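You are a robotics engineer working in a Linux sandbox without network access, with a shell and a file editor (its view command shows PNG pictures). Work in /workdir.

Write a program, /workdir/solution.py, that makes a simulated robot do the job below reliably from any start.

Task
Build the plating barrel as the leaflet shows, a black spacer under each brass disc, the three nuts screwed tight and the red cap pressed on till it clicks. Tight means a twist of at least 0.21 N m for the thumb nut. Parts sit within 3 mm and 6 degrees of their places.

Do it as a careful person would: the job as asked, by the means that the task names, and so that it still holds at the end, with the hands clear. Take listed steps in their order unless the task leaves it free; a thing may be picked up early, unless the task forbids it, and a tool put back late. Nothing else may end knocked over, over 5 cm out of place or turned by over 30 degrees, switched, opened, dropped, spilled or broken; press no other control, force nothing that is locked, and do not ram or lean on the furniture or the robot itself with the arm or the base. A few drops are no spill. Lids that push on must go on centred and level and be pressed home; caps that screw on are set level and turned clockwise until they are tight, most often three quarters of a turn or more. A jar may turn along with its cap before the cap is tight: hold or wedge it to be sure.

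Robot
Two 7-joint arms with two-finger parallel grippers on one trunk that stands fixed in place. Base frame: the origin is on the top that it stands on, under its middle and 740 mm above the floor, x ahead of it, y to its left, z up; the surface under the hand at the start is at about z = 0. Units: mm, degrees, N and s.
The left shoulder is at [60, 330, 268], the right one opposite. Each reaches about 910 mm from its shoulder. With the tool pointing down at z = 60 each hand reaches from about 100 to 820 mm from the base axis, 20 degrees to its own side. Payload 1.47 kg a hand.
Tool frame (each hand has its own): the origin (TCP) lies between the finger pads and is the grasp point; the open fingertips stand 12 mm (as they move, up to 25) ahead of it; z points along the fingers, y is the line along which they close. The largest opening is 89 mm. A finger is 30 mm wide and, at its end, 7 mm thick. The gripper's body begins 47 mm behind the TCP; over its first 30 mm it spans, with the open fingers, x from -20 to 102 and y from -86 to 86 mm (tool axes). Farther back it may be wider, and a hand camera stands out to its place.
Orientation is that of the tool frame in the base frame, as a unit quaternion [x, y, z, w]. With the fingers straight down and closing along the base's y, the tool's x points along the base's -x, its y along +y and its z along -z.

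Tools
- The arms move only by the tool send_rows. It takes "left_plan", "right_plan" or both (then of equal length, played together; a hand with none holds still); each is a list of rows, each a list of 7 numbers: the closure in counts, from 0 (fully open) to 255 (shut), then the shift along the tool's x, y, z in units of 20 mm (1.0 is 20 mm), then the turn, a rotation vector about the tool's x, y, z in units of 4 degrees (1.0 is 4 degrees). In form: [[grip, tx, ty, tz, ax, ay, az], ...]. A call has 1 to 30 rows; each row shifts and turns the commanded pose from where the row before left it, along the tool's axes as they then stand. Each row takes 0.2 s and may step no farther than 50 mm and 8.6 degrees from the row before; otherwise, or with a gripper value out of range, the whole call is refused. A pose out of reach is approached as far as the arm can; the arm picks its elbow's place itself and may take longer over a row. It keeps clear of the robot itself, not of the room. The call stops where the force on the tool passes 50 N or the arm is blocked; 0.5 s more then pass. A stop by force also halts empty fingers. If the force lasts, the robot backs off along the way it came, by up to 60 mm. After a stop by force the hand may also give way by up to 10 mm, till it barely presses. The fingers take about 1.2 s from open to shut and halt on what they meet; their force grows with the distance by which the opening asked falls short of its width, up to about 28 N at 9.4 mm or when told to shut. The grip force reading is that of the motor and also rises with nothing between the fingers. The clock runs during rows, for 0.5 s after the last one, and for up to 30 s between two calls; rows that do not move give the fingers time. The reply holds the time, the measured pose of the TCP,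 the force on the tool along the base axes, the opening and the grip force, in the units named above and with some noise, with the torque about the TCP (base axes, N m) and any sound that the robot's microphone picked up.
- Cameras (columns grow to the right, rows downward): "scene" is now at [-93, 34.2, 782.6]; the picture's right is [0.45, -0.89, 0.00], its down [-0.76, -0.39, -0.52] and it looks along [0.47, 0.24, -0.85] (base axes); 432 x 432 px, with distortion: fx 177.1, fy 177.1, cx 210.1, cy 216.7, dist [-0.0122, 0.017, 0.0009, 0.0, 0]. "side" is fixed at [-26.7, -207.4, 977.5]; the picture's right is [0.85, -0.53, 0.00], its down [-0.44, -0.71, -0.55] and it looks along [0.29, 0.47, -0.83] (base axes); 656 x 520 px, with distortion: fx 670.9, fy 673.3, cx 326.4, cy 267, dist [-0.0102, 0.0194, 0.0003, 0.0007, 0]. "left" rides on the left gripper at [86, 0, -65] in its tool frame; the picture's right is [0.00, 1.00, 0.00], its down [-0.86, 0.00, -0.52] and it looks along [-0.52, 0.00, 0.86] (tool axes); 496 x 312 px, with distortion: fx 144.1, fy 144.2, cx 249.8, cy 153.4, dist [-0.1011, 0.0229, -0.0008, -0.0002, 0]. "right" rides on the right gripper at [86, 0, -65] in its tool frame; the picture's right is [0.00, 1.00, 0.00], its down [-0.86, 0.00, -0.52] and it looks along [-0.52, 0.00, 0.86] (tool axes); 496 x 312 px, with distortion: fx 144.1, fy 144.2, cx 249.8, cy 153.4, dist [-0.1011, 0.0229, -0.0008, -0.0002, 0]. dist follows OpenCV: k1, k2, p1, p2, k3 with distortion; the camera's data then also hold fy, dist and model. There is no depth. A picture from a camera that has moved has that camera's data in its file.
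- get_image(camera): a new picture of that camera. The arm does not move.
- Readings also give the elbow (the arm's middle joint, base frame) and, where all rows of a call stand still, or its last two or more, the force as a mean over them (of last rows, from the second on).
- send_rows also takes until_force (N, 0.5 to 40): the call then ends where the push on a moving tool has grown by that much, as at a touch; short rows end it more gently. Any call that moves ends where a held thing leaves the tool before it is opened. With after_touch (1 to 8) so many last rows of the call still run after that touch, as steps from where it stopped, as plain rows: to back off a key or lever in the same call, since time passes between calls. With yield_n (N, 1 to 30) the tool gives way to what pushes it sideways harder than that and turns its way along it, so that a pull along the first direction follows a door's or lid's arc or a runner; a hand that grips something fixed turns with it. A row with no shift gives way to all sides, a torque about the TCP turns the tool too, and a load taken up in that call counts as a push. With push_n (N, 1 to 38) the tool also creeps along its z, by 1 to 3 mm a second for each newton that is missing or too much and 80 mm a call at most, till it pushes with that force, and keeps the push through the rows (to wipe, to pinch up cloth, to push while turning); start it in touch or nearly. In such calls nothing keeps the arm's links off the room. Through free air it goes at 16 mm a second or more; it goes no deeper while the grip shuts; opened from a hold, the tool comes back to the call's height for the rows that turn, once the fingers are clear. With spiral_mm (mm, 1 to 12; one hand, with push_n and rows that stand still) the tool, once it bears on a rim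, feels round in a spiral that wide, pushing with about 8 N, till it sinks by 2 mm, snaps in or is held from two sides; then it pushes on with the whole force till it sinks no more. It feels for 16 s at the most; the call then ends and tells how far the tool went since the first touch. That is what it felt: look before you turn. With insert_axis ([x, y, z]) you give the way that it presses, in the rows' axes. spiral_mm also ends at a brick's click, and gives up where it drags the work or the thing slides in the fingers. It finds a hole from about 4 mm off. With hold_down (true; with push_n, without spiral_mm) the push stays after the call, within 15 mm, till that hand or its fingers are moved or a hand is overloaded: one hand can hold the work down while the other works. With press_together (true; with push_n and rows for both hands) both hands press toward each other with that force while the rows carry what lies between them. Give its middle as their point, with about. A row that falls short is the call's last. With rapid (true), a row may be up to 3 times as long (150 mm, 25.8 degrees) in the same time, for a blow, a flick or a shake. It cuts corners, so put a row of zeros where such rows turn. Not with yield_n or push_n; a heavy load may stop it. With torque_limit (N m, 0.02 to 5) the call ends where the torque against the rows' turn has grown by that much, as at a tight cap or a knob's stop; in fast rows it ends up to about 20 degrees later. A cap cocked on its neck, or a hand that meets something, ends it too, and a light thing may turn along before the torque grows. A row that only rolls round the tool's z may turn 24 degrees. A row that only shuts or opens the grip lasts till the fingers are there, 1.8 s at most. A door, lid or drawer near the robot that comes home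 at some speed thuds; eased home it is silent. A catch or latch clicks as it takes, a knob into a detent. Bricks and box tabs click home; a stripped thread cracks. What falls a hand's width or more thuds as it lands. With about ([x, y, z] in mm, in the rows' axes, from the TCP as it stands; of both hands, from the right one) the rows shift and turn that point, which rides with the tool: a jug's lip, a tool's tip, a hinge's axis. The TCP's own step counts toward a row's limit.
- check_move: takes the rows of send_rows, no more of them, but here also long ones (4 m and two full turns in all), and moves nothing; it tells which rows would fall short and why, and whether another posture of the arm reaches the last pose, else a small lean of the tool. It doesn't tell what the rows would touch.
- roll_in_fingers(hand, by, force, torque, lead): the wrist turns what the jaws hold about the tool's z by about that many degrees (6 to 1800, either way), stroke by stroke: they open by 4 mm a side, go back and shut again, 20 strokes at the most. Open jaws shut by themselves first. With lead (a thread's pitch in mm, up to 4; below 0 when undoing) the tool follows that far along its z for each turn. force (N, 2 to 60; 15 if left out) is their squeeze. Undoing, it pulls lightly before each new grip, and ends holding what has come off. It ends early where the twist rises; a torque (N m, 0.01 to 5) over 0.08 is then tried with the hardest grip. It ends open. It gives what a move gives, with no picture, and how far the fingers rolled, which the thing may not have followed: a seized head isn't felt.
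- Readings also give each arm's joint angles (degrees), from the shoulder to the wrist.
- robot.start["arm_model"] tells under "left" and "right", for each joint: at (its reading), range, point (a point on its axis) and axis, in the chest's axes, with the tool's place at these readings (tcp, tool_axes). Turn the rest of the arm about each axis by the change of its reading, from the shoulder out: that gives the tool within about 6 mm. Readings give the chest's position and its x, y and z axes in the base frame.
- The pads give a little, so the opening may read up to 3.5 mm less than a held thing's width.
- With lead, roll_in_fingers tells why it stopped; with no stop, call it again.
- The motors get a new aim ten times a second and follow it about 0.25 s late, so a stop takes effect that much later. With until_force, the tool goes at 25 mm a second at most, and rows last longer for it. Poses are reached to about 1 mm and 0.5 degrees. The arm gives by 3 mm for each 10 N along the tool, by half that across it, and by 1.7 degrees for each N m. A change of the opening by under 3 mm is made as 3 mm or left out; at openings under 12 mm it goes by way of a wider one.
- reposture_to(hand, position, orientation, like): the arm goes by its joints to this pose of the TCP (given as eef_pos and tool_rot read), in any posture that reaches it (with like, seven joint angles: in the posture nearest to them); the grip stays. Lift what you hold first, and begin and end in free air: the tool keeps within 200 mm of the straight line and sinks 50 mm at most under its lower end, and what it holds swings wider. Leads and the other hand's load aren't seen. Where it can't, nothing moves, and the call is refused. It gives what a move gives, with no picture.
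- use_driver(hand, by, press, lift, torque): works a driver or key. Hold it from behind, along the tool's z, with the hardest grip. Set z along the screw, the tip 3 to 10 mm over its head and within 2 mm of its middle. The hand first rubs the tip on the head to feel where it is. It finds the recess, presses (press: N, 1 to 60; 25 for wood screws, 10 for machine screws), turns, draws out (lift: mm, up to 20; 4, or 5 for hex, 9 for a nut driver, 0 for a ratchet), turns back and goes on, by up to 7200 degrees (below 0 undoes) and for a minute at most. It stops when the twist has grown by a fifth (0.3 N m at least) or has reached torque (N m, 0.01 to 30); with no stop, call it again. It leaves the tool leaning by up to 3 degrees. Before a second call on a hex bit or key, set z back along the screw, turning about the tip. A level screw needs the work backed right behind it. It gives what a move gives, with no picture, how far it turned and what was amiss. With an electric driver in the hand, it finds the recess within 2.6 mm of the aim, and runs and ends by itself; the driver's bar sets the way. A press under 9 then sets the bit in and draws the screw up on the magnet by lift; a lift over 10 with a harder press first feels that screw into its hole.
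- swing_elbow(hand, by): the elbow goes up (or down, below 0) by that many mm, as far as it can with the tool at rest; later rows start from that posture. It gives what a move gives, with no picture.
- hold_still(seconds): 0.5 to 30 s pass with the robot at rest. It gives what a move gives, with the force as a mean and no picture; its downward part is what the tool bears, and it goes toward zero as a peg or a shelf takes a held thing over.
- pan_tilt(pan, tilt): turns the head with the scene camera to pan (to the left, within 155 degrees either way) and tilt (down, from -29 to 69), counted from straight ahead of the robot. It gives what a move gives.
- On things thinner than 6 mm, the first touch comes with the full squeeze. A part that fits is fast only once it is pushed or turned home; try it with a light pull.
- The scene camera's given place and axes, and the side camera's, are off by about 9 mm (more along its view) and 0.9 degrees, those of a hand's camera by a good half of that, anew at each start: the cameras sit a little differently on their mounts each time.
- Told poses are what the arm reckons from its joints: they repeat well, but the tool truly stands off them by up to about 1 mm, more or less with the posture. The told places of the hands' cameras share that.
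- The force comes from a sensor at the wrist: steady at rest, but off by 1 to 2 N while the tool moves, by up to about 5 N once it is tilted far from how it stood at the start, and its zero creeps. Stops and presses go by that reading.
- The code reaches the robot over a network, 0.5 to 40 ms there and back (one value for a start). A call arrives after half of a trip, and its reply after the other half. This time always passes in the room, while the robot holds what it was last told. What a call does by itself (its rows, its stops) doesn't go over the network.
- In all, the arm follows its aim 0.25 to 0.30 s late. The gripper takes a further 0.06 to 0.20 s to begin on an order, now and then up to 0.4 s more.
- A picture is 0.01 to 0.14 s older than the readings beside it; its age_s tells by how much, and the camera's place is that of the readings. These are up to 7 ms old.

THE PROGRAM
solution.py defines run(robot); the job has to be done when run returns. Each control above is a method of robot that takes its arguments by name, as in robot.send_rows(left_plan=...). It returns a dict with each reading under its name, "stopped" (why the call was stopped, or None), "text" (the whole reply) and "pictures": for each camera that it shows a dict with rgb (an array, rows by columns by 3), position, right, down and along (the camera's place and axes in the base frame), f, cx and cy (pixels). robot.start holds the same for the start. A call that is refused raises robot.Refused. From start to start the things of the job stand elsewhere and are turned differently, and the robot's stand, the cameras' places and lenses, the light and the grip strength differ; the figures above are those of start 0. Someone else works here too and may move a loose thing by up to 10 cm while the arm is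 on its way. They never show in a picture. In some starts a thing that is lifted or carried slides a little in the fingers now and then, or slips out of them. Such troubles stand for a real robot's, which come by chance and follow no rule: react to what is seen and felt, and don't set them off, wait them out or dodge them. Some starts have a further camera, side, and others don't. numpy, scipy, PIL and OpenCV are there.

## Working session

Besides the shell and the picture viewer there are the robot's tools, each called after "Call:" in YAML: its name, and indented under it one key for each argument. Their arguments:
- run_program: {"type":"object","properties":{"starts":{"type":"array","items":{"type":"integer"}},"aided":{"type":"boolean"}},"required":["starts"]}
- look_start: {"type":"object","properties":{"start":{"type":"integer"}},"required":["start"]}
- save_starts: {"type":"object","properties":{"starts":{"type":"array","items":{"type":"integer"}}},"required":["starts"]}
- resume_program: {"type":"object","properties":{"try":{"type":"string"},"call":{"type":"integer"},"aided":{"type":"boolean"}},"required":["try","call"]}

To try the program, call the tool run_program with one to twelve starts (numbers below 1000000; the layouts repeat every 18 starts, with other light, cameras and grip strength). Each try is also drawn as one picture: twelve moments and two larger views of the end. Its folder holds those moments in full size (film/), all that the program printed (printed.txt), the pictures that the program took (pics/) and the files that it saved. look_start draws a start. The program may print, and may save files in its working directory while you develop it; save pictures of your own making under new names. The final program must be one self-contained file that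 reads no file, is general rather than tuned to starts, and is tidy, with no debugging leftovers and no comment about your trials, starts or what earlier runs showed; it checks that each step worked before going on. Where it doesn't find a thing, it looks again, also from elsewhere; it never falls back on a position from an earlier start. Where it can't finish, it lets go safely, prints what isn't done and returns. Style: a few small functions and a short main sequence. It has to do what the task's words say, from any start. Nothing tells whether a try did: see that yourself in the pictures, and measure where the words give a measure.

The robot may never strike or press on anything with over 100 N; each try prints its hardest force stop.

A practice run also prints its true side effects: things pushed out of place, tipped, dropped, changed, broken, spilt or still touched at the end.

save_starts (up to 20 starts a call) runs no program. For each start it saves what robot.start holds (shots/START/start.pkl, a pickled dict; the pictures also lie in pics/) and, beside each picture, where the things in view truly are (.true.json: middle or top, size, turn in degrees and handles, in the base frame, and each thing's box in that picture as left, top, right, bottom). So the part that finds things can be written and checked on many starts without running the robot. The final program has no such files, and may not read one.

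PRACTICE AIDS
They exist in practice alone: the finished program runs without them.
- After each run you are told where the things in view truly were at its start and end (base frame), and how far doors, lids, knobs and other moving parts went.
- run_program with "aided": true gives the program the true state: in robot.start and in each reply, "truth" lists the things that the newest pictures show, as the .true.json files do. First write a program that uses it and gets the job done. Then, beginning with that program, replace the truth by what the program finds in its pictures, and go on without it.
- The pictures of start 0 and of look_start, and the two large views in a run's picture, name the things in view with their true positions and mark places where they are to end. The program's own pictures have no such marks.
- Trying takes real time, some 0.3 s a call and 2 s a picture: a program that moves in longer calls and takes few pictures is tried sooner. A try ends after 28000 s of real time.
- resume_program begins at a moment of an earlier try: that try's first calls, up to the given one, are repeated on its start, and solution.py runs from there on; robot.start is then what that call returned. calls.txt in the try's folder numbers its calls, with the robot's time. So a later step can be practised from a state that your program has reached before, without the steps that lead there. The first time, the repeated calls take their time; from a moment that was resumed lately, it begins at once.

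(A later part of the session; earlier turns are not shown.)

```bash
cd /workdir && cat src/10_head.py src/20_arm.py src/30_picture.py
```

```text
from collections import namedtuple
from contextlib import suppress
from itertools import chain, islice, product

import cv2
import numpy as np
from scipy.ndimage import map_coordinates
from scipy.optimize import least_squares
from scipy.spatial.transform import Rotation

UP = np.array([0.0, 0.0, 1.0])
TRAVEL = 290


class GiveUp(Exception):
    """The job cannot go on."""


class Trouble(Exception):
    """A step did not work out, but may be tried again."""


class Lost(Trouble):
    """A thing is not where it was thought to be."""

    def __init__(self, thing):
        super().__init__(f"the {thing.name} is not where it should be")
        self.thing = thing


def wrap(angle, period=360):
    return (angle + period / 2) % period - period / 2


def unit(angle):
    angle = np.radians(angle)
    return np.stack([np.cos(angle), np.sin(angle), 0 * angle], -1)


def bearing(vector):
    return np.degrees(np.arctan2(vector[..., 1], vector[..., 0]))


def flat(vector):
    return np.hypot(vector[..., 0], vector[..., 1])


def at_height(point, z):
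    return np.array([point[0], point[1], z], float)


def turn(vector):
    return Rotation.from_rotvec(vector, degrees=True).as_matrix()


def pointing(heading, lean=0):
    """Tool axes with the fingers down, the camera toward `heading` and the wrist leaning that way."""
    return np.array([unit(heading), unit(heading - 90), -UP]).T @ turn([0, -lean, 0])
class Arm:
    """One arm: its latest readings, its kinematics and its plain moves."""

    def __init__(self, robot, side):
        model, chest = robot.start["arm_model"][side], np.array(robot.start["chest position"])
        self.robot, self.side, self.grip, self.heard = robot, side, 0.0, ""
        self.zero, self.limits, self.axes = (np.array(model[key], float) for key in ("at", "range", "axis"))
        self.pivots, self.tcp = model["point"] + chest, model["tcp"] + chest
        self.tool, self.shoulder = np.array(model["tool_axes"]).T, self.pivots[0]
        self.outward = np.sign(self.shoulder[1])
        self.mount = np.zeros(6)
        self.note(robot.start)

    def note(self, reply):
        self.pos, quat, self.joints, self.opening, self.force, self.torque = (
            np.array(reply[f"{self.side}_{key}"], float)
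            for key in ("eef_pos", "tool_rot", "joint angles", "opening", "contact_force", "torque"))
        self.rot = Rotation.from_quat(quat).as_matrix()
        self.heard += reply.get("heard") or ""
        return reply

    def forward(self, joints):
        rot, shift = np.eye(3), np.zeros(3)
        for pivot, step in zip(self.pivots, turn(self.axes * (joints - self.zero)[:, None])):
            rot, shift = rot @ step, shift + rot @ (pivot - step @ pivot)
        return rot @ self.tcp + shift, rot @ self.tool

    def posture(self, pos, rot):
        """Elbow-up joint angles for a tool pose, or None."""
        wrist = pos - 247 * rot[:, 2] - self.shoulder
        upper, fore, span = 297.7, 351.2, np.hypot(flat(wrist) - 76, wrist[2])
        if not 130 < span < 645:
            return None
        rise = np.arctan2(wrist[2], flat(wrist) - 76) + np.arccos((upper**2 + span**2 - fore**2) / (2 * upper * span))
        lift = 79.8 - np.degrees(rise)
        bend = 202.9 - np.degrees(np.arccos((upper**2 + fore**2 - span**2) / (2 * upper * fore)))
        roll = self.outward * wrap(bearing(rot[:, 0]) - bearing(wrist))
        low, high = self.limits[:, 0] + 1.5, self.limits[:, 1] - 1.5
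        seed = np.clip([-self.outward * bearing(wrist), lift, 0, bend, 0, 180 - bend - lift, roll], low + 1, high - 1)

        def miss(joints):
            there, axes = self.forward(joints)
            return np.r_[there - pos, 200 * (axes - rot).ravel(), 0.01 * joints[2]]

        found = least_squares(miss, seed, bounds=(low, high), max_nfev=30, xtol=1e-4)
        return found.x if np.linalg.norm(found.fun[:12]) < 1 else None

    def rolled(self, pos, roll):
        """Upright tool axes at a place, with the last joint at about `roll`."""
        return pointing(bearing(pos - self.shoulder) + self.outward * np.clip(roll, -150, 150))

    def fly(self, pos, rot, splits=2):
        """Go through free air by the joints, in legs that keep near the straight line; False if it can't."""
        goal = self.posture(pos, rot)
        if goal is None:
            return False
        via, middle = (self.pos + pos) / 2, self.forward((self.joints + goal) / 2)[0]
        if splits and (np.linalg.norm(middle - via) > 170 or middle[0] > max(pos[0], self.pos[0], 440) + 10):
            out = via - self.shoulder
            via = via + unit(bearing(out)) * max(0, 230 - flat(out))
            if self.fly(via, self.rolled(via, (self.joints[6] + goal[6]) / 2), splits - 1):
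                return self.fly(pos, rot, splits - 1)
        try:
            reply = self.note(self.robot.reposture_to(
                hand=self.side, position=pos.tolist(), like=goal.tolist(),
                orientation=Rotation.from_matrix(rot).as_quat().tolist()))
        except self.robot.Refused:
            return False
        return not reply["stopped"]

    def rows(self, pos, rot=None, step=45):
        """Rows of at most `step` mm along the straight line to a pose."""
        spin = np.zeros(3) if rot is None else Rotation.from_matrix(self.rot.T @ rot).as_rotvec(degrees=True)
        way = self.rot.T @ (pos - self.pos)
        count = int(np.clip(np.ceil(max(np.linalg.norm(way) / step, np.linalg.norm(spin) / 8)), 1, 30))
        return [[self.grip, *(way @ turn(spin * i / count) / count / 20).tolist(), *(spin / count / 4).tolist()]
                for i in range(count)]

    def send(self, rows, **options):
        return self.note(self.robot.send_rows(**{f"{self.side}_plan": rows}, **options))

    def slide(self, pos, rot=None, step=45, **options):
        return self.send(self.rows(pos, rot, step), **options)

    def lower(self, pos, speed=25, force=6):
        """Go down gently; False if something is in the way."""
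        limit = self.force[2] + force
        for _ in range(6):
            way = pos - self.pos
            way *= min(1, 6 * speed / np.linalg.norm(way))
            if self.slide(self.pos + way, step=speed / 5, until_force=force)["stopped"] or self.force[2] > limit:
                break
            if self.pos[2] < pos[2] + 2:
                return True
        return False

    def roll(self, angle, step=24, **options):
        """Turn clockwise about the tool's own axis."""
        count = int(np.clip(np.ceil(abs(angle) / step), 1, 30))
        return self.send([[self.grip, 0, 0, 0, 0, 0, angle / count / 4]] * count, **options)

    def can_slide(self, pos):
        return "fall short" not in self.robot.check_move(**{f"{self.side}_plan": self.rows(pos, step=15)})["text"]

    def fingers(self, opening):
        """Open to so many mm; 0 squeezes as hard as the gripper can."""
        self.grip = float(np.clip((88.8 - opening) / 0.35, 0, 255)) if opening else 255.0
        self.send([[self.grip, 0, 0, 0, 0, 0, 0]])

    def look(self):
        return Picture(self, self.robot.get_image(camera=self.side)["pictures"][self.side])

    def rise(self, z=TRAVEL):
        if self.pos[2] < z - 5:
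            self.slide(at_height(self.pos, z))

    def park(self):
        self.rise()
        rest = at_height(self.shoulder + 400 * unit(75 * self.outward), TRAVEL)
        return self.fly(rest, self.rolled(rest, self.joints[6]))
LIGHT, YELLOW, BLUE, RED, WARM, BEIGE = np.array(
    [[1 / 3, 1 / 3, 1 / 3], [-0.4, 1.4, -1], [-1, 0, 1], [1, -1.5, 0.5], [1, 0, -1], [1.2, 0.8, -2]], np.float32)


class Picture:
    """A hand camera's picture: its colours are scaled so that the bench's grey is (1, 1, 1)."""

    def __init__(self, arm, data):
        self.arm, self.data = arm, data
        self.told = Rotation.from_matrix(np.array([data["right"], data["down"], data["along"]]).T).as_matrix()
        colours = np.log(cv2.GaussianBlur(np.asarray(data["rgb"], np.float32), (0, 0), 0.6) + 6)
        some = colours[::3, ::3].reshape(-1, 3)
        grey = np.median(some - some.mean(1, keepdims=True), 0)
        some = colours[:170:2, 100:400:2].reshape(-1, 3)
        for _ in range(3):
            grey = np.median(some[np.argsort(np.ptp(some - grey, axis=1))[:len(some) // 4]], 0)
        self.colours = np.exp(colours - grey)

    def camera(self):
        """The camera's place and axes, corrected by what is known of its mount."""
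        return self.data["position"] + self.told @ self.arm.mount[:3], self.told @ turn(self.arm.mount[3:])

    def project(self, points):
        eye, axes = self.camera()
        seen = (points - eye) @ axes
        x, y = (np.clip(seen[..., i] / np.maximum(seen[..., 2], 1), -4, 4) for i in (0, 1))
        k1, k2, p1, p2, k3 = self.data["dist"]
        r2 = x * x + y * y
        gain = 1 + r2 * (k1 + r2 * (k2 + r2 * k3))
        column = self.data["cx"] + self.data["f"] * (x * gain + 2 * p1 * x * y + p2 * (r2 + 2 * x * x))
        row = self.data["cy"] + self.data["fy"] * (y * gain + 2 * p2 * x * y + p1 * (r2 + 2 * y * y))
        return np.stack([column, row], -1) - 0.5

    def sample(self, pixels, channel, rows=182):
        """A colour channel at these pixels; NaN outside the picture and where the fingers begin."""
        grid = pixels.reshape(-1, pixels.shape[-2], 2).astype(np.float32)
        image = self.colours[:rows] @ channel
        if channel is WARM:  # wooden things are told by their hue, even in shadow
            image /= np.sqrt(self.colours[:rows] @ LIGHT)
        return cv2.remap(image, grid, None, cv2.INTER_CUBIC, borderValue=np.nan).reshape(pixels.shape[:-1])


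def ring(radius, z, sign, foot=None, centre=(0, 0)):
    """Edge points, as rows of: x, y, z, outward bearing, sign of the inside's contrast, z of the wall's foot."""
    angles = np.linspace(0, 360, int(np.clip(2.5 * radius, 16, 72)), endpoint=False)
    return np.array([[*(centre + radius * unit(a)[:2]), z, a, sign, z if foot is None else foot] for a in angles])


def arc(radius, z, sign):
    """The part of a ring's edge points that faces along x."""
    return np.array([[*radius * unit(a)[:2], z, a, sign, z] for a in np.linspace(-50, 50, 9)])


def side(start, end, z, sign, count, foot=None):
    """Edge points along a line that has the inside on its left."""
    start, end = np.array(start, float), np.array(end, float)
    return np.array([[*(start + (end - start) * (i + 1) / (count + 1)), z, bearing(end - start) - 90, sign,
                      z if foot is None else foot] for i in range(count)])


def placed(shape, pose):
    """Edge points turned by pose[3] and moved to pose[:3]."""
    shape = shape + [0, 0, 0, pose[3], 0, pose[2]]
    shape[:, :3] = shape[:, :3] @ turn(pose[3] * UP).T + pose[:3]
    return shape


def outline(picture, shape, pose):
    """Where the edge points lie in the picture, and the outward normals there."""
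    shape = placed(shape, pose)
    facing = np.sum((picture.camera()[0] - shape[:, :3]) * unit(shape[:, 3]), 1) > 0
    points = np.c_[shape[:, :2], np.where(facing, shape[:, 5], shape[:, 2])]
    pixels = picture.project(points)
    along = picture.project(points + unit(shape[:, 3] + 90) / 10) - pixels
    return pixels, np.c_[-along[:, 1], along[:, 0]] / (flat(along)[:, None] + 1e-9)


def contrast(step, shape):
    return np.nan_to_num(np.where(shape[:, 4] == 0, abs(step), step * shape[:, 4]))


def search(pictures, shape, channel, pose, reach, yaws=(0,)):
    """The pose within `reach` mm, at one of the turns, whose outline meets the most contrast; and that contrast."""
    steps = np.linspace(-reach, reach, 2 * min(reach, 12) + 1)
    shifts = np.stack(np.meshgrid(steps, steps, 0, 0), -1).reshape(-1, 4)
    scores = np.zeros((len(yaws), len(shifts)))
    for picture in pictures:
        for score, yaw in zip(scores, yaws):
            start = pose + [0, 0, 0, yaw]
            pixels, normals = outline(picture, shape, start)
            rates = np.array([outline(picture, shape, start + shift)[0] - pixels for shift in np.eye(4)[:2]])
            pixels = pixels + np.einsum("si,ipk->spk", shifts[:, :2], np.clip(rates, -3, 3))
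            step = picture.sample(pixels - normals, channel) - picture.sample(pixels + normals, channel)
            score += np.tanh(contrast(step, shape) / 0.2).mean(1) / len(pictures)
    yaw, shift = np.unravel_index(scores.argmax(), scores.shape)
    return pose + shifts[shift] + [0, 0, 0, yaws[yaw]], scores.max()


def scan(picture, shape, channel, pose, way, reach):
    """How far along a direction the outline meets the most contrast, the nearer the likelier; and that contrast."""
    shifts, scores = np.arange(-reach, reach + 0.1, 0.2), []
    for shift in shifts:
        pixels, normals = outline(picture, shape, pose + [*shift * way, 0])
        inside, outside = (picture.sample(pixels + half * normals, channel, 230) for half in (-0.7, 0.7))
        scores.append(contrast(inside - outside, shape).mean() / (1 + abs(shift) / 15))
    return shifts[np.argmax(scores)], max(scores)


def edges(picture, shape, channel, pose, reach):
    """The strongest edge near each outline point: its pixel, the normal there and a weight."""
    pixels, normals = outline(picture, shape, pose)
    steps = np.arange(-reach - 0.5, reach + 0.51, 0.125)
    profile = picture.sample(pixels + steps[:, None, None] * normals, channel)
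    slope = contrast(profile[:-8] - profile[8:], shape)
    best = slope.argmax(0)
    weight = np.clip(slope.max(0) / 0.06, 0, 1) * (best > 0) * (best < len(slope) - 1)
    return pixels + steps[4 + best, None] * normals, normals, weight


def misfit(pictures, shape, pose, found):
    return np.concatenate([weight * np.sum((outline(picture, shape, pose)[0] - pixels) * normals, 1)
                           for picture, (pixels, normals, weight) in zip(pictures, found)])


def fit(pictures, shape, channel, pose, free=(0, 1)):
    """Refine the free entries of a pose (x, y, z, yaw) by the edges; also the share of the outline that agrees."""
    basis = np.eye(4)[list(free)]
    for reach in (2.5, 2, 1.5):
        found = [edges(picture, shape, channel, pose, reach) for picture in pictures]
        change = least_squares(lambda x: np.r_[misfit(pictures, shape, pose + x @ basis, found), x / 50],
                               np.zeros(len(basis)), loss="cauchy", f_scale=0.4, xtol=1e-3, ftol=1e-4).x
        pose = pose + change @ basis
    weights = np.concatenate([weight for _, _, weight in found])
    return pose, np.mean(weights * (abs(misfit(pictures, shape, pose, found)) < 0.7))


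def calibrate(arm, pictures, shape, pose):
    """Find how the hand's camera sits on its mount from several pictures of the wheel; gives the wheel's pose."""
    poses = [fit([picture], shape, LIGHT, search([picture], shape, LIGHT, pose, 14, (-4, 0, 4))[0], (0, 1, 3))[0]
             for picture in pictures]
    for reach in (2.5, 2, 1.5, 1.5):
        found = [edges(picture, shape, LIGHT, start, reach) for picture, start in zip(pictures, poses)]

        def residuals(x):
            arm.mount = x[3:]
            return np.r_[misfit(pictures, shape, np.insert(x[:3], 2, 0), found), x[3:6] / 8, x[6:]]

        best = least_squares(residuals, np.r_[np.delete(pose, 2), arm.mount], loss="soft_l1" if reach > 2 else "cauchy",
                             f_scale=0.4, xtol=1e-4, ftol=1e-4).x
        arm.mount, pose = best[3:], np.insert(best[:3], 2, 0)
        poses = [pose] * len(pictures)
    return pose
```

```bash
cd /workdir && cat src/35_shapes.py src/40_bench.py
```

```text
def box(length, width, z, sign, foot=None):
    corners = np.array([[1, 1], [-1, 1], [-1, -1], [1, -1], [1, 1]]) * [length / 2, width / 2]
    return np.vstack([side(a, b, z, sign, int(max(2, flat(b - a) / 7)), foot) for a, b in zip(corners, corners[1:])])


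def roller(start, end, radius, axis, sign, ends=(0, 180)):
    """Edge points of a cylinder that lies along x with its axis at a height."""
    flanks = [[x, way * radius, axis + radius / 4, 90 * way, sign, axis - radius / 4]
              for way in (-1, 1) for x in np.arange(start + 1.2, end, 2.5)]
    return np.array(flanks + [[start if way else end, y, axis + rise, way, sign, axis - rise]
                              for way in ends for y in np.linspace(-0.8, 0.8, int(0.8 * radius)) * radius
                              for rise in [np.sqrt(radius**2 - y**2)]])


def copies(shape, angles):
    return np.vstack([placed(shape, np.array([0, 0, 0, angle])) for angle in angles])


def slot(filled):
    """The tops of the two half posts beside the wheel's slot on the x axis, and of a panel between them."""
    corners = [(45.4, 26.2), (45.4, 19), (48.4, 19), (48.4, 25.7), (56, 25.7), (56, 19.2), (58.5, 19.2), (58.5, 33.8)]
    half = np.vstack([side(a, b, 107.5, sign, count) for a, b, sign, count
                      in zip(corners, corners[1:], (0, 0, 1, 1, 1, 0, 0), (3, 1, 2, 3, 2, 1, 5))])
    if filled:
        half = np.vstack([half[half[:, 4] == 0], side((54.4, 0), (54.4, 20), 106, 1, 3), side((49.6, 20), (49.6, 0), 106, 1, 3)])
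    return np.vstack([half, half * [1, -1, 1, -1, 1, 1]])


def slot_place(angle):
    return *52 * unit(angle)[:2], 16, angle + 90


def wheel_shape(filled=()):
    return np.vstack([copies(slot(angle in filled), [angle]) for angle in SLOTS] + [ring(80.5, 16, -1)])


SLOTS, STUDS, RACK_SLOTS = range(30, 360, 60), range(0, 360, 120), range(-85, 86, 34)
LEANS, TURNING = (0, 20, -20, 35, -35, -50, -60), (40, -50, -60)
HUB = np.vstack([ring(15, 26, 1), ring(5.5, 26, -1), ring(5.5, 26, -1)])
PLATE = np.vstack([ring(76, 10, -1, 0)[::2], ring(19, 24, 1)[::2], ring(10, 24, -1)])
PANEL = box(48, 5, 90, 1)
UPRIGHTS = np.array([[x, 2.5 * way, z, 90 * way, 1, z] for x in (-23, 23) for way in (-1, 1) for z in range(30, 90, 12)])

# solids: half length, half width, rounding, top; tips: height of the fingertips in a grip; lip: its edge as seen in a grip
Kind = namedtuple("Kind", "solids shape channel width tips lip period leans turns",
                  defaults=(None, LIGHT, 0, 0, None, 15, LEANS, None))
KINDS = {
    "mast": Kind([(0, 0, 52, 900)]),
    "base": Kind([(0, 0, 80, 90), (0, 0, 72, 300)]),
    "wall": Kind([(500, 2000, 0, 2000)]),
    "leaflet": Kind([(0, 215, 0, 275)], np.vstack([side((0, 210), (0, -210), 3, 1, 40), side((0, -210), (14, -210), 3, 1, 4),
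                                                   side((14, 210), (0, 210), 3, 1, 4)])),
    "tray": Kind([(115, 95, 0, 18)], box(230, 190, 18, 1), WARM),
    "rack": Kind([(35, 108, 0, 30)], box(70, 216, 30, 1), WARM, period=180),
    "wheel": Kind([(0, 0, 81, 16), (0, 0, 68, 131), (0, 0, 10, 160)], np.vstack([wheel_shape(), HUB]), period=120),
    "plate": Kind([(0, 0, 76, 10), (0, 0, 19, 24)], np.vstack([PLATE, copies(ring(5, 10, -1, centre=(61.5, 0)), STUDS)]),
                  LIGHT, 37.5, 11.5, arc(76, 10, -1), 120, (0,)),
    "panel": Kind([(24, 2.5, 0, 90)], np.vstack([PANEL, UPRIGHTS]), LIGHT, 4.8, 76, side((23.5, -2), (23.5, 2), 0, 1, 3),
                  180, (0, 20, -20, 30, -30)),
    "rod": Kind([(0, 0, 12, 14), (0, 0, 5, 131)], np.vstack([ring(4.5, 130, 1), ring(12, 13, 1, 10)]), RED, 10, 104,
                arc(11.5, 10, 1), 15, (0,)),
    "spacer": Kind([(0, 0, 9, 16)], ring(9, 16, -1, 0), LIGHT, 18, 2.5, arc(8.3, 0, -1)),
    "disc": Kind([(0, 0, 18, 8)], np.vstack([ring(18, 8, 1, 0), ring(5.5, 8, -1)]), YELLOW, 36, 1, arc(17.3, 0, 1)),
    "nut": Kind([(0, 0, 15, 16)], np.vstack([ring(14.3, 16, 1, 5), ring(4, 16, -1)]), BLUE, 29.6, 3.5,
                np.vstack([arc(14, 5, 1), ring(4, 15.5, -1)])),
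    "bush": Kind([(0, 0, 16, 22)], np.vstack([ring(16, 22, 1, 12), ring(5.5, 22, -1)]), LIGHT, 32, 14, ring(5.5, 22, -1)),
    "cap": Kind([(0, 0, 9.5, 16)], ring(9.5, 16, 1, 0), RED, 18.8, 5, arc(9, 0, 1)),
}


def fallen(name, shape, channel, width, tips, *turns):
    """A part that has fallen over; if it lies, its top is toward x.

    turns: what a quarter turn makes of it, the height of a point of its axis before and after, and the angle."""
    radius = flat(shape).max()
    KINDS[name] = Kind([(0, 0, radius, shape[:, 2].max())], shape, channel, width, tips, None,
                       15 if "upturned" in name else 90 if radius < 30 else 180, (0, 20, -20, 35, -35), turns)


fallen("lying panel", box(90, 48, 5, 1, 0), LIGHT, 48, -1.5, "panel", 2.5, 45, 90)
fallen("lying edgewise panel", box(90, 5, 48, 1), LIGHT, 4.8, 15, "panel", 24, 45, 90)
fallen("lying rod", np.vstack([roller(-65, 66, 5, 9, 1), roller(-55, -52, 12, 12, 1)]), RED, 10, 1, "rod", 8.8, 65, 93.4)
fallen("lying spacer", roller(-8, 8, 9, 9, -1), LIGHT, 18, 2, "spacer", 9, 8, 90)
fallen("lying cap", roller(-8, 8, 9.5, 9.5, 1), RED, 18.8, 2, "cap", 9.5, 8, 90)
fallen("lying nut", np.vstack([roller(-5.5, 5.5, 14.3, 15, 1), roller(-10.5, -5.5, 8, 15, 1, [180])]), BLUE, 29.6, 8, "nut", 15, 10.5, 90)
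fallen("lying bush", np.vstack([roller(-5, 5, 16, 16, 1), roller(-17, -5, 9, 16, 1, [180])]), LIGHT, 32, 9, "bush", 16, 17, 90)
fallen("upturned cap", ring(5, 16, -1), RED, 18.8, 2, "lying cap", 8, 9.5, 90)
fallen("upturned nut", np.vstack([ring(14.3, 11, 1, 0), ring(4, 16, -1)]), BLUE, 29.6, 1, "lying nut", 5.5, 15, 90)
fallen("upturned bush", np.vstack([ring(9, 22, 1), ring(5.5, 22, -1)]), LIGHT, 32, 1, "lying bush", 5, 16, 90)


def postures(name):
    return [other for other in KINDS if other.split()[-1] == name.split()[-1]]


def turns_to_try(name):
    return range(0, 360, 4 if KINDS[name].solids[0][2] > 40 else 12) if "lying" in name else (0,)


class Thing:
    """Something on the bench, with the pose (x, y, z, yaw) of its foot."""

    def __init__(self, name, pose):
        self.become(name, pose)

    def become(self, name, pose):
        self.name, self.kind, self.pose = name, KINDS[name], np.array(pose, float)
        self.shape, self.solids = self.kind.shape, self.kind.solids

    def at(self, x, y, z=0, yaw=0):
        """A pose given in the thing's own frame."""
        return self.pose + [*(turn(self.pose[3] * UP) @ [x, y, z]), yaw]

    def distance(self, points):
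        local = (points - self.pose[:3]) @ turn(self.pose[3] * UP)
        if self.name == "leaflet":  # it leans back by 30 degrees on a stand
            local[..., 0] = np.minimum(local[..., 0] * 0.866 - local[..., 2] * 0.5, 0)
        return np.min([np.hypot(np.maximum(flat(np.maximum(abs(local[..., :2]) - [x, y], 0)) - rounding, 0),
                                np.maximum(local[..., 2] - top, 0)) for x, y, rounding, top in self.solids], 0)
GRID = np.stack(np.meshgrid(np.arange(-100, 720, 2), np.arange(-760, 900, 2), indexing="ij"), -1).astype(np.float32)
GROUND = np.dstack([GRID, 0 * GRID[..., 0]])
CENTRE = (248, 95)  # of the part of a picture that the fingers leave free
OVERVIEW = {  # bearing and distance from the shoulder, and turn of the camera
    "left": ((45, 330, 0), (0, 320, 0), (-45, 380, 0), (-50, 520, 130), (-40, 260, 130), (40, 260, 130)),
    "right": ((0, 320, 0), (45, 380, 0), (35, 420, 130), (50, 260, 130))}


def edge_field(pictures, z, channel, soft=0.08):
    """The edges at height z seen from above, averaged over the pictures: what lies at other heights blurs away."""
    total, weights = np.zeros(GRID.shape, np.float32), np.full(GRID.shape[:2], 0.2, np.float32)
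    for picture in pictures:
        eye = picture.camera()[0]
        weight = np.clip(1.6 - flat(GRID - eye[:2]) / eye[2], 0, 1)
        left, top, width, height = cv2.boundingRect(np.uint8(weight > 0))
        part = np.s_[top:top + height, left:left + width]
        pixels = picture.project(GROUND[part] + z * UP).astype(np.float32)
        view = cv2.remap(np.log(picture.colours[:182]) @ channel, pixels, None, cv2.INTER_LINEAR, borderValue=np.nan)
        slope = np.dstack(np.gradient(cv2.GaussianBlur(view, (3, 3), 0)))
        weight = weight[part] * np.isfinite(flat(slope))
        total[part] += np.nan_to_num(slope * (weight / np.hypot(flat(slope), soft))[..., None])
        weights[part] += weight
    return total / weights[..., None]


def match(field, shape, yaws=(0,)):
    """For each place on the bench, how well the shape fits there, and its best turn."""
    scores = []
    for yaw in yaws:
        turned = placed(shape, np.array([0, 0, 0, yaw]))
        cells = np.rint(turned[:, :2] / 2).astype(int)
        half = abs(cells).max()
        kernel = np.zeros((2 * half + 1, 2 * half + 1, 2), np.float32)
        np.add.at(kernel, tuple((cells + half).T), -unit(turned[:, 3])[:, :2] * turned[:, 4:5] / len(shape))
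        scores.append(sum(cv2.filter2D(field[..., i], -1, kernel[..., i], borderType=cv2.BORDER_CONSTANT) for i in (0, 1)))
    return np.max(scores, 0), np.array(yaws)[np.argmax(scores, 0)]


def peaks(scores, yaws, count, apart):
    """The best poses (x, y, 0, yaw), each with its score."""
    found = []
    for _ in range(count):
        cell = np.unravel_index(scores.argmax(), scores.shape)
        found.append((np.array([*GRID[cell], 0, yaws[cell]], float), scores[cell]))
        scores = np.where(flat(GRID - GRID[cell]) < apart, -1, scores)
    return found


def clearance(points, things):
    return np.min([thing.distance(points) for thing in things], 0)


def nearest_views(pictures, pose, count):
    return sorted(pictures, key=lambda picture: flat(picture.project(pose[:3]) - CENTRE))[:count]


def spot_slate(pictures, name, shape, allowed=True):
    """The wheel or the end plate: the slate-coloured disc whose details fit best; and its score."""
    z, radius = (115, 74) if shape[:, 2].min() > 100 else (12, 78)
    scores, yaws = match(edge_field(pictures, z, WARM + LIGHT / 3, 0.04), np.vstack([ring(radius, 0, -1), ring(radius + 4, 0, -1)]))
    pose, score = max((search([picture], shape, LIGHT, pose, 18, range(0, 120, 4))
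                       for pose, _ in peaks(np.where(allowed, scores, -1), yaws, 3, 100)
                       for picture in nearest_views(pictures, pose, 2)), key=lambda found: found[1])
    return Thing(name, pose), score


def turned_to_stud(pictures, pose):
    """Of the wheel's two poses, the one with a bright stud on its x axis."""
    wheel = Thing("wheel", pose)
    feet = np.array([wheel.at(*61.5 * unit(angle)[:2], 109)[:3] for angle in range(0, 360, 60)])
    light = np.array([picture.sample(picture.project(feet), LIGHT) for picture in pictures])
    return wheel.at(0, 0, 0, 60 * (np.nanmean(light[:, 1::2]) > np.nanmean(light[:, ::2])))


def spot(pictures, name, z, allowed=True, count=1, yaws=(0,), earlier=None):
    """The likeliest things of a kind with their feet at height z, each with its score.

    earlier: older pictures, and the cells in which whatever they show does not count."""
    kind = KINDS[name]
    z_edges = z + kind.shape[:, [2, 5]].mean()
    scores, turns = match(edge_field(pictures, z_edges, kind.channel), kind.shape, yaws)
    if earlier:
        old = match(edge_field(earlier[0], z_edges, kind.channel), kind.shape, yaws)[0]
        scores = scores - earlier[1] * np.maximum(cv2.dilate(old, np.ones((5, 5))), 0)
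    return [(Thing(name, pose + [0, 0, z, 0]), score)
            for pose, score in peaks(np.where(allowed, scores, -1), turns, count, max(25, 1.5 * flat(kind.shape).max()))]


def spot_rack(pictures, allowed=True):
    """The rack, by its wood and the row of panels in it."""
    row = np.vstack([placed(PANEL, [0, y, 0, 0]) for y in RACK_SLOTS])
    wood, tops = edge_field(pictures, 30, WARM), edge_field(pictures, 98, LIGHT)
    yaws = np.arange(0, 180, 3)
    scores = np.array([match(wood, KINDS["rack"].shape, [yaw])[0] + match(tops, row, [yaw])[0] for yaw in yaws])
    pose, score = peaks(np.where(allowed, scores.max(0) / 2, -1), yaws[scores.argmax(0)], 1, 1)[0]
    return Thing("rack", pose), score


class Bench:
    """The two arms and all that is known to stand in their way."""

    def __init__(self, robot):
        self.arms = [Arm(robot, "left"), Arm(robot, "right")]
        self.things = [Thing("mast", [0, 0, 0, 0])] + [Thing("base", [*arm.shoulder[:2], 0, 0]) for arm in self.arms]
        self.working, self.hold, self.plan, self.failed = self.arms[1], None, None, []
        self.handle, self.dragged, self.earlier, self.filled = None, np.zeros(3), None, []

    def named(self, name):
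        return [thing for thing in self.things if thing.name == name]

    def racked(self):
        return [panel for panel in self.named("panel") if panel.pose[2] == 8]

    def remove(self, thing):
        self.things = [other for other in self.things if other is not thing]

    def other(self, arm):
        return self.arms[arm is self.arms[0]]

    def use(self, arm):
        if arm is not self.working and not self.working.park():
            raise Trouble(f"the {self.working.side} arm cannot get out of the way")
        self.working = arm

    def free(self, room):
        """The grid cells that are so far from every known thing."""
        return clearance(GROUND, self.things) > room

    def area(self):
        """Two corners of the stretch of bench that the kit stands on."""
        ys = [thing.pose[1] for thing in self.things if thing.name in ("tray", "rack", "wheel")]
        return (100, min(ys) - 60), (470, max(ys) + 280)

    def overview(self):
        pictures = []
        for arm in self.arms:
            self.use(arm)
            arm.rise()
            for direction, radius, roll in OVERVIEW[arm.side]:
                if arm.fly(at_height(arm.shoulder + radius * unit(direction), TRAVEL), pointing(direction + roll)):
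                    pictures.append(arm.look())
        return pictures

    def circle(self, arm, centre):
        """Pictures of the wheel from all round."""
        self.use(arm)
        arm.rise()
        pictures, away = [], unit(bearing(centre - self.other(arm).shoulder))
        for roll, z, back in ((135, 200, 40), (45, 200, 40), (0, 250, 86), (-45, 200, 40), (-135, 200, 40)):
            for shift in (0, 50, 100):
                heading = bearing(centre - arm.shoulder) + roll
                out = centre - back * unit(heading) + shift * away - arm.shoulder
                pos = at_height(arm.shoulder + unit(bearing(out)) * np.clip(flat(out), 180, 660), z)
                if arm.fly(pos, pointing(heading)):
                    pictures.append(arm.look())
                    break
        arm.rise()
        return pictures

    def add(self, name, found, least, count=1):
        things = [thing for thing, score in sorted(found, key=lambda one: -one[1])[:count] if score > least]
        if len(things) < count:
            raise Trouble(f"not found: {name}")
        self.things += things
        return things[0]

    def survey(self):
        """Find everything, and calibrate the hand cameras on the wheel."""
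        del self.things[3:]
        pictures = self.overview()
        self.wheel = self.add("wheel", [spot_slate(pictures, "wheel", KINDS["wheel"].shape)], 0.25)
        for arm in self.arms[::-1]:
            far = [picture for picture in pictures if picture.arm is arm
                   and all(abs(picture.project(self.wheel.pose[:3] + 50 * UP) - CENTRE) < [150, 75])]
            close = self.circle(arm, self.wheel.pose[:3])
            self.wheel.pose = turned_to_stud(close, calibrate(arm, close + far, self.wheel.shape, self.wheel.pose))
            pictures += close
        self.find_furnishings(pictures)
        for name, count in (("nut", 3), ("disc", 3), ("bush", 1), ("spacer", 3)):
            self.add(name, self.spot_parts(pictures, name, count), 0.3, count)
        self.earlier = pictures, clearance(GROUND, [thing for thing in self.things if thing.kind.width]) > 5

    def find_furnishings(self, pictures):
        tray = self.add("tray", spot(pictures, "tray", 0, self.free(60), yaws=range(0, 180, 3)), 0.3)
        rack = self.add("rack", [spot_rack(pictures, self.free(20))], 0.2)
        self.add("plate", [spot_slate(pictures, "plate", KINDS["plate"].shape, self.free(60))], 0.2)
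        self.things += [Thing("panel", rack.at(0, y, 8)) for y in RACK_SLOTS]
        self.things += [leaflet for leaflet, score in spot(pictures, "leaflet", 0, self.free(15) & (GRID[..., 0] > 300), 2,
                                                           range(-25, 26)) if score > 0.38]
        wall = min([725] + [leaflet.pose[0] + 290 for leaflet in self.named("leaflet")])  # the leaflets lean toward it
        self.things.append(Thing("wall", [wall + 500, 0, 0, 0]))
        cap = spot(pictures, "cap", 20, self.on(tray))[0][0]
        tray.pose[3] += 180 * ((cap.pose - tray.pose)[:3] @ unit(tray.pose[3] + 90) < 0)
        self.things += [Thing("rod", tray.at(-84, 62, 9)), Thing("cap", tray.at(28, 62, 20))]
        self.rod_hole = self.things[-2].pose

    def views(self, centre, offsets=(-30,)):
        """Pictures of a place from several sides, with the hand so far beyond it."""
        arm, pictures = self.working, []
        arm.rise()
        for roll, offset in product((-100, 0, 100), offsets):
            heading = bearing(centre - arm.shoulder) + roll
            out = centre + offset * unit(heading) - arm.shoulder
            pos = at_height(arm.shoulder + unit(bearing(out)) * np.clip(flat(out), 220, 600), TRAVEL)
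            pos[0] = min(pos[0], 520)
            if arm.fly(pos, pointing(heading)):
                pictures.append(arm.look())
        return pictures

    def find_again(self, thing):
        """Look for the wheel, the plate or the rack after it has moved: first nearby, then all over the bench."""
        self.remove(thing)
        pictures = self.views(thing.pose[:3])
        for reach in (200, 2000):
            pictures += self.overview() if reach > 200 or not pictures else []
            near = flat(GRID - thing.pose[:2]) < reach
            if thing.name == "rack":
                found, score = spot_rack(pictures, near)
            else:
                found, score = spot_slate(pictures, thing.name, thing.shape, near & self.free(60))
            if score > 0.2:
                turned = wrap(found.pose[3] - thing.pose[3], 180 if thing.name == "rack" else 60 if thing is self.wheel else 120)
                self.move(thing, np.r_[found.pose[:3], thing.pose[3] + turned])
                return self.things.append(thing)
        raise GiveUp(f"the {thing.name} is nowhere to be seen")

    def move(self, thing, pose):
        """Note a thing's new pose; the rack takes its panels along."""
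        panels = self.racked() * (thing.name == "rack")
        slots = [(panel.pose - thing.pose)[:3] @ unit(thing.pose[3] + 90) for panel in panels]
        thing.pose = pose
        for panel, y in zip(panels, slots):
            panel.pose = thing.at(0, RACK_SLOTS[np.argmin(abs(y - RACK_SLOTS))], 8)

    def holders(self, name):
        """The vacant places in which the rod or a panel can stand."""
        if name != "panel":
            return [Thing(name, self.rod_hole)] * (name == "rod")
        slots = [Thing(name, self.named("rack")[0].at(0, y, 8)) for y in RACK_SLOTS]
        return [slot for slot in slots if all(flat(slot.pose - panel.pose) > 17 for panel in self.named(name))]

    def on(self, tray):
        return tray.distance(GROUND) == 0

    def spot_parts(self, pictures, name, count):
        """Small parts of a kind, on the bench or on the tray."""
        if name == "rod":
            return [(one, search(nearest_views(pictures, one.pose, 3), one.shape, one.kind.channel, one.pose, 3)[1])
                    for one in self.holders(name)]
        tray = self.named("tray")[0]
        bore = flat(GRID - tray.at(-28, 62)[:2]) < 16
        others = [thing for thing in self.things if thing is not tray]
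        free = clearance(GROUND, others) > (5 if KINDS[name].turns else KINDS[name].width / 2)
        levels = [(0, ~self.on(tray)), (18, self.on(tray) & ~bore)] + [(6, bore)] * (name == "bush")
        kit = self.named("wheel") + self.named("rack") + [tray]
        return [(thing, score - clearance(thing.pose[:3], kit) / 1500) for z, where in levels
                for thing, score in spot(pictures, name, z, free & where, count + 3, turns_to_try(name), self.earlier)]
```

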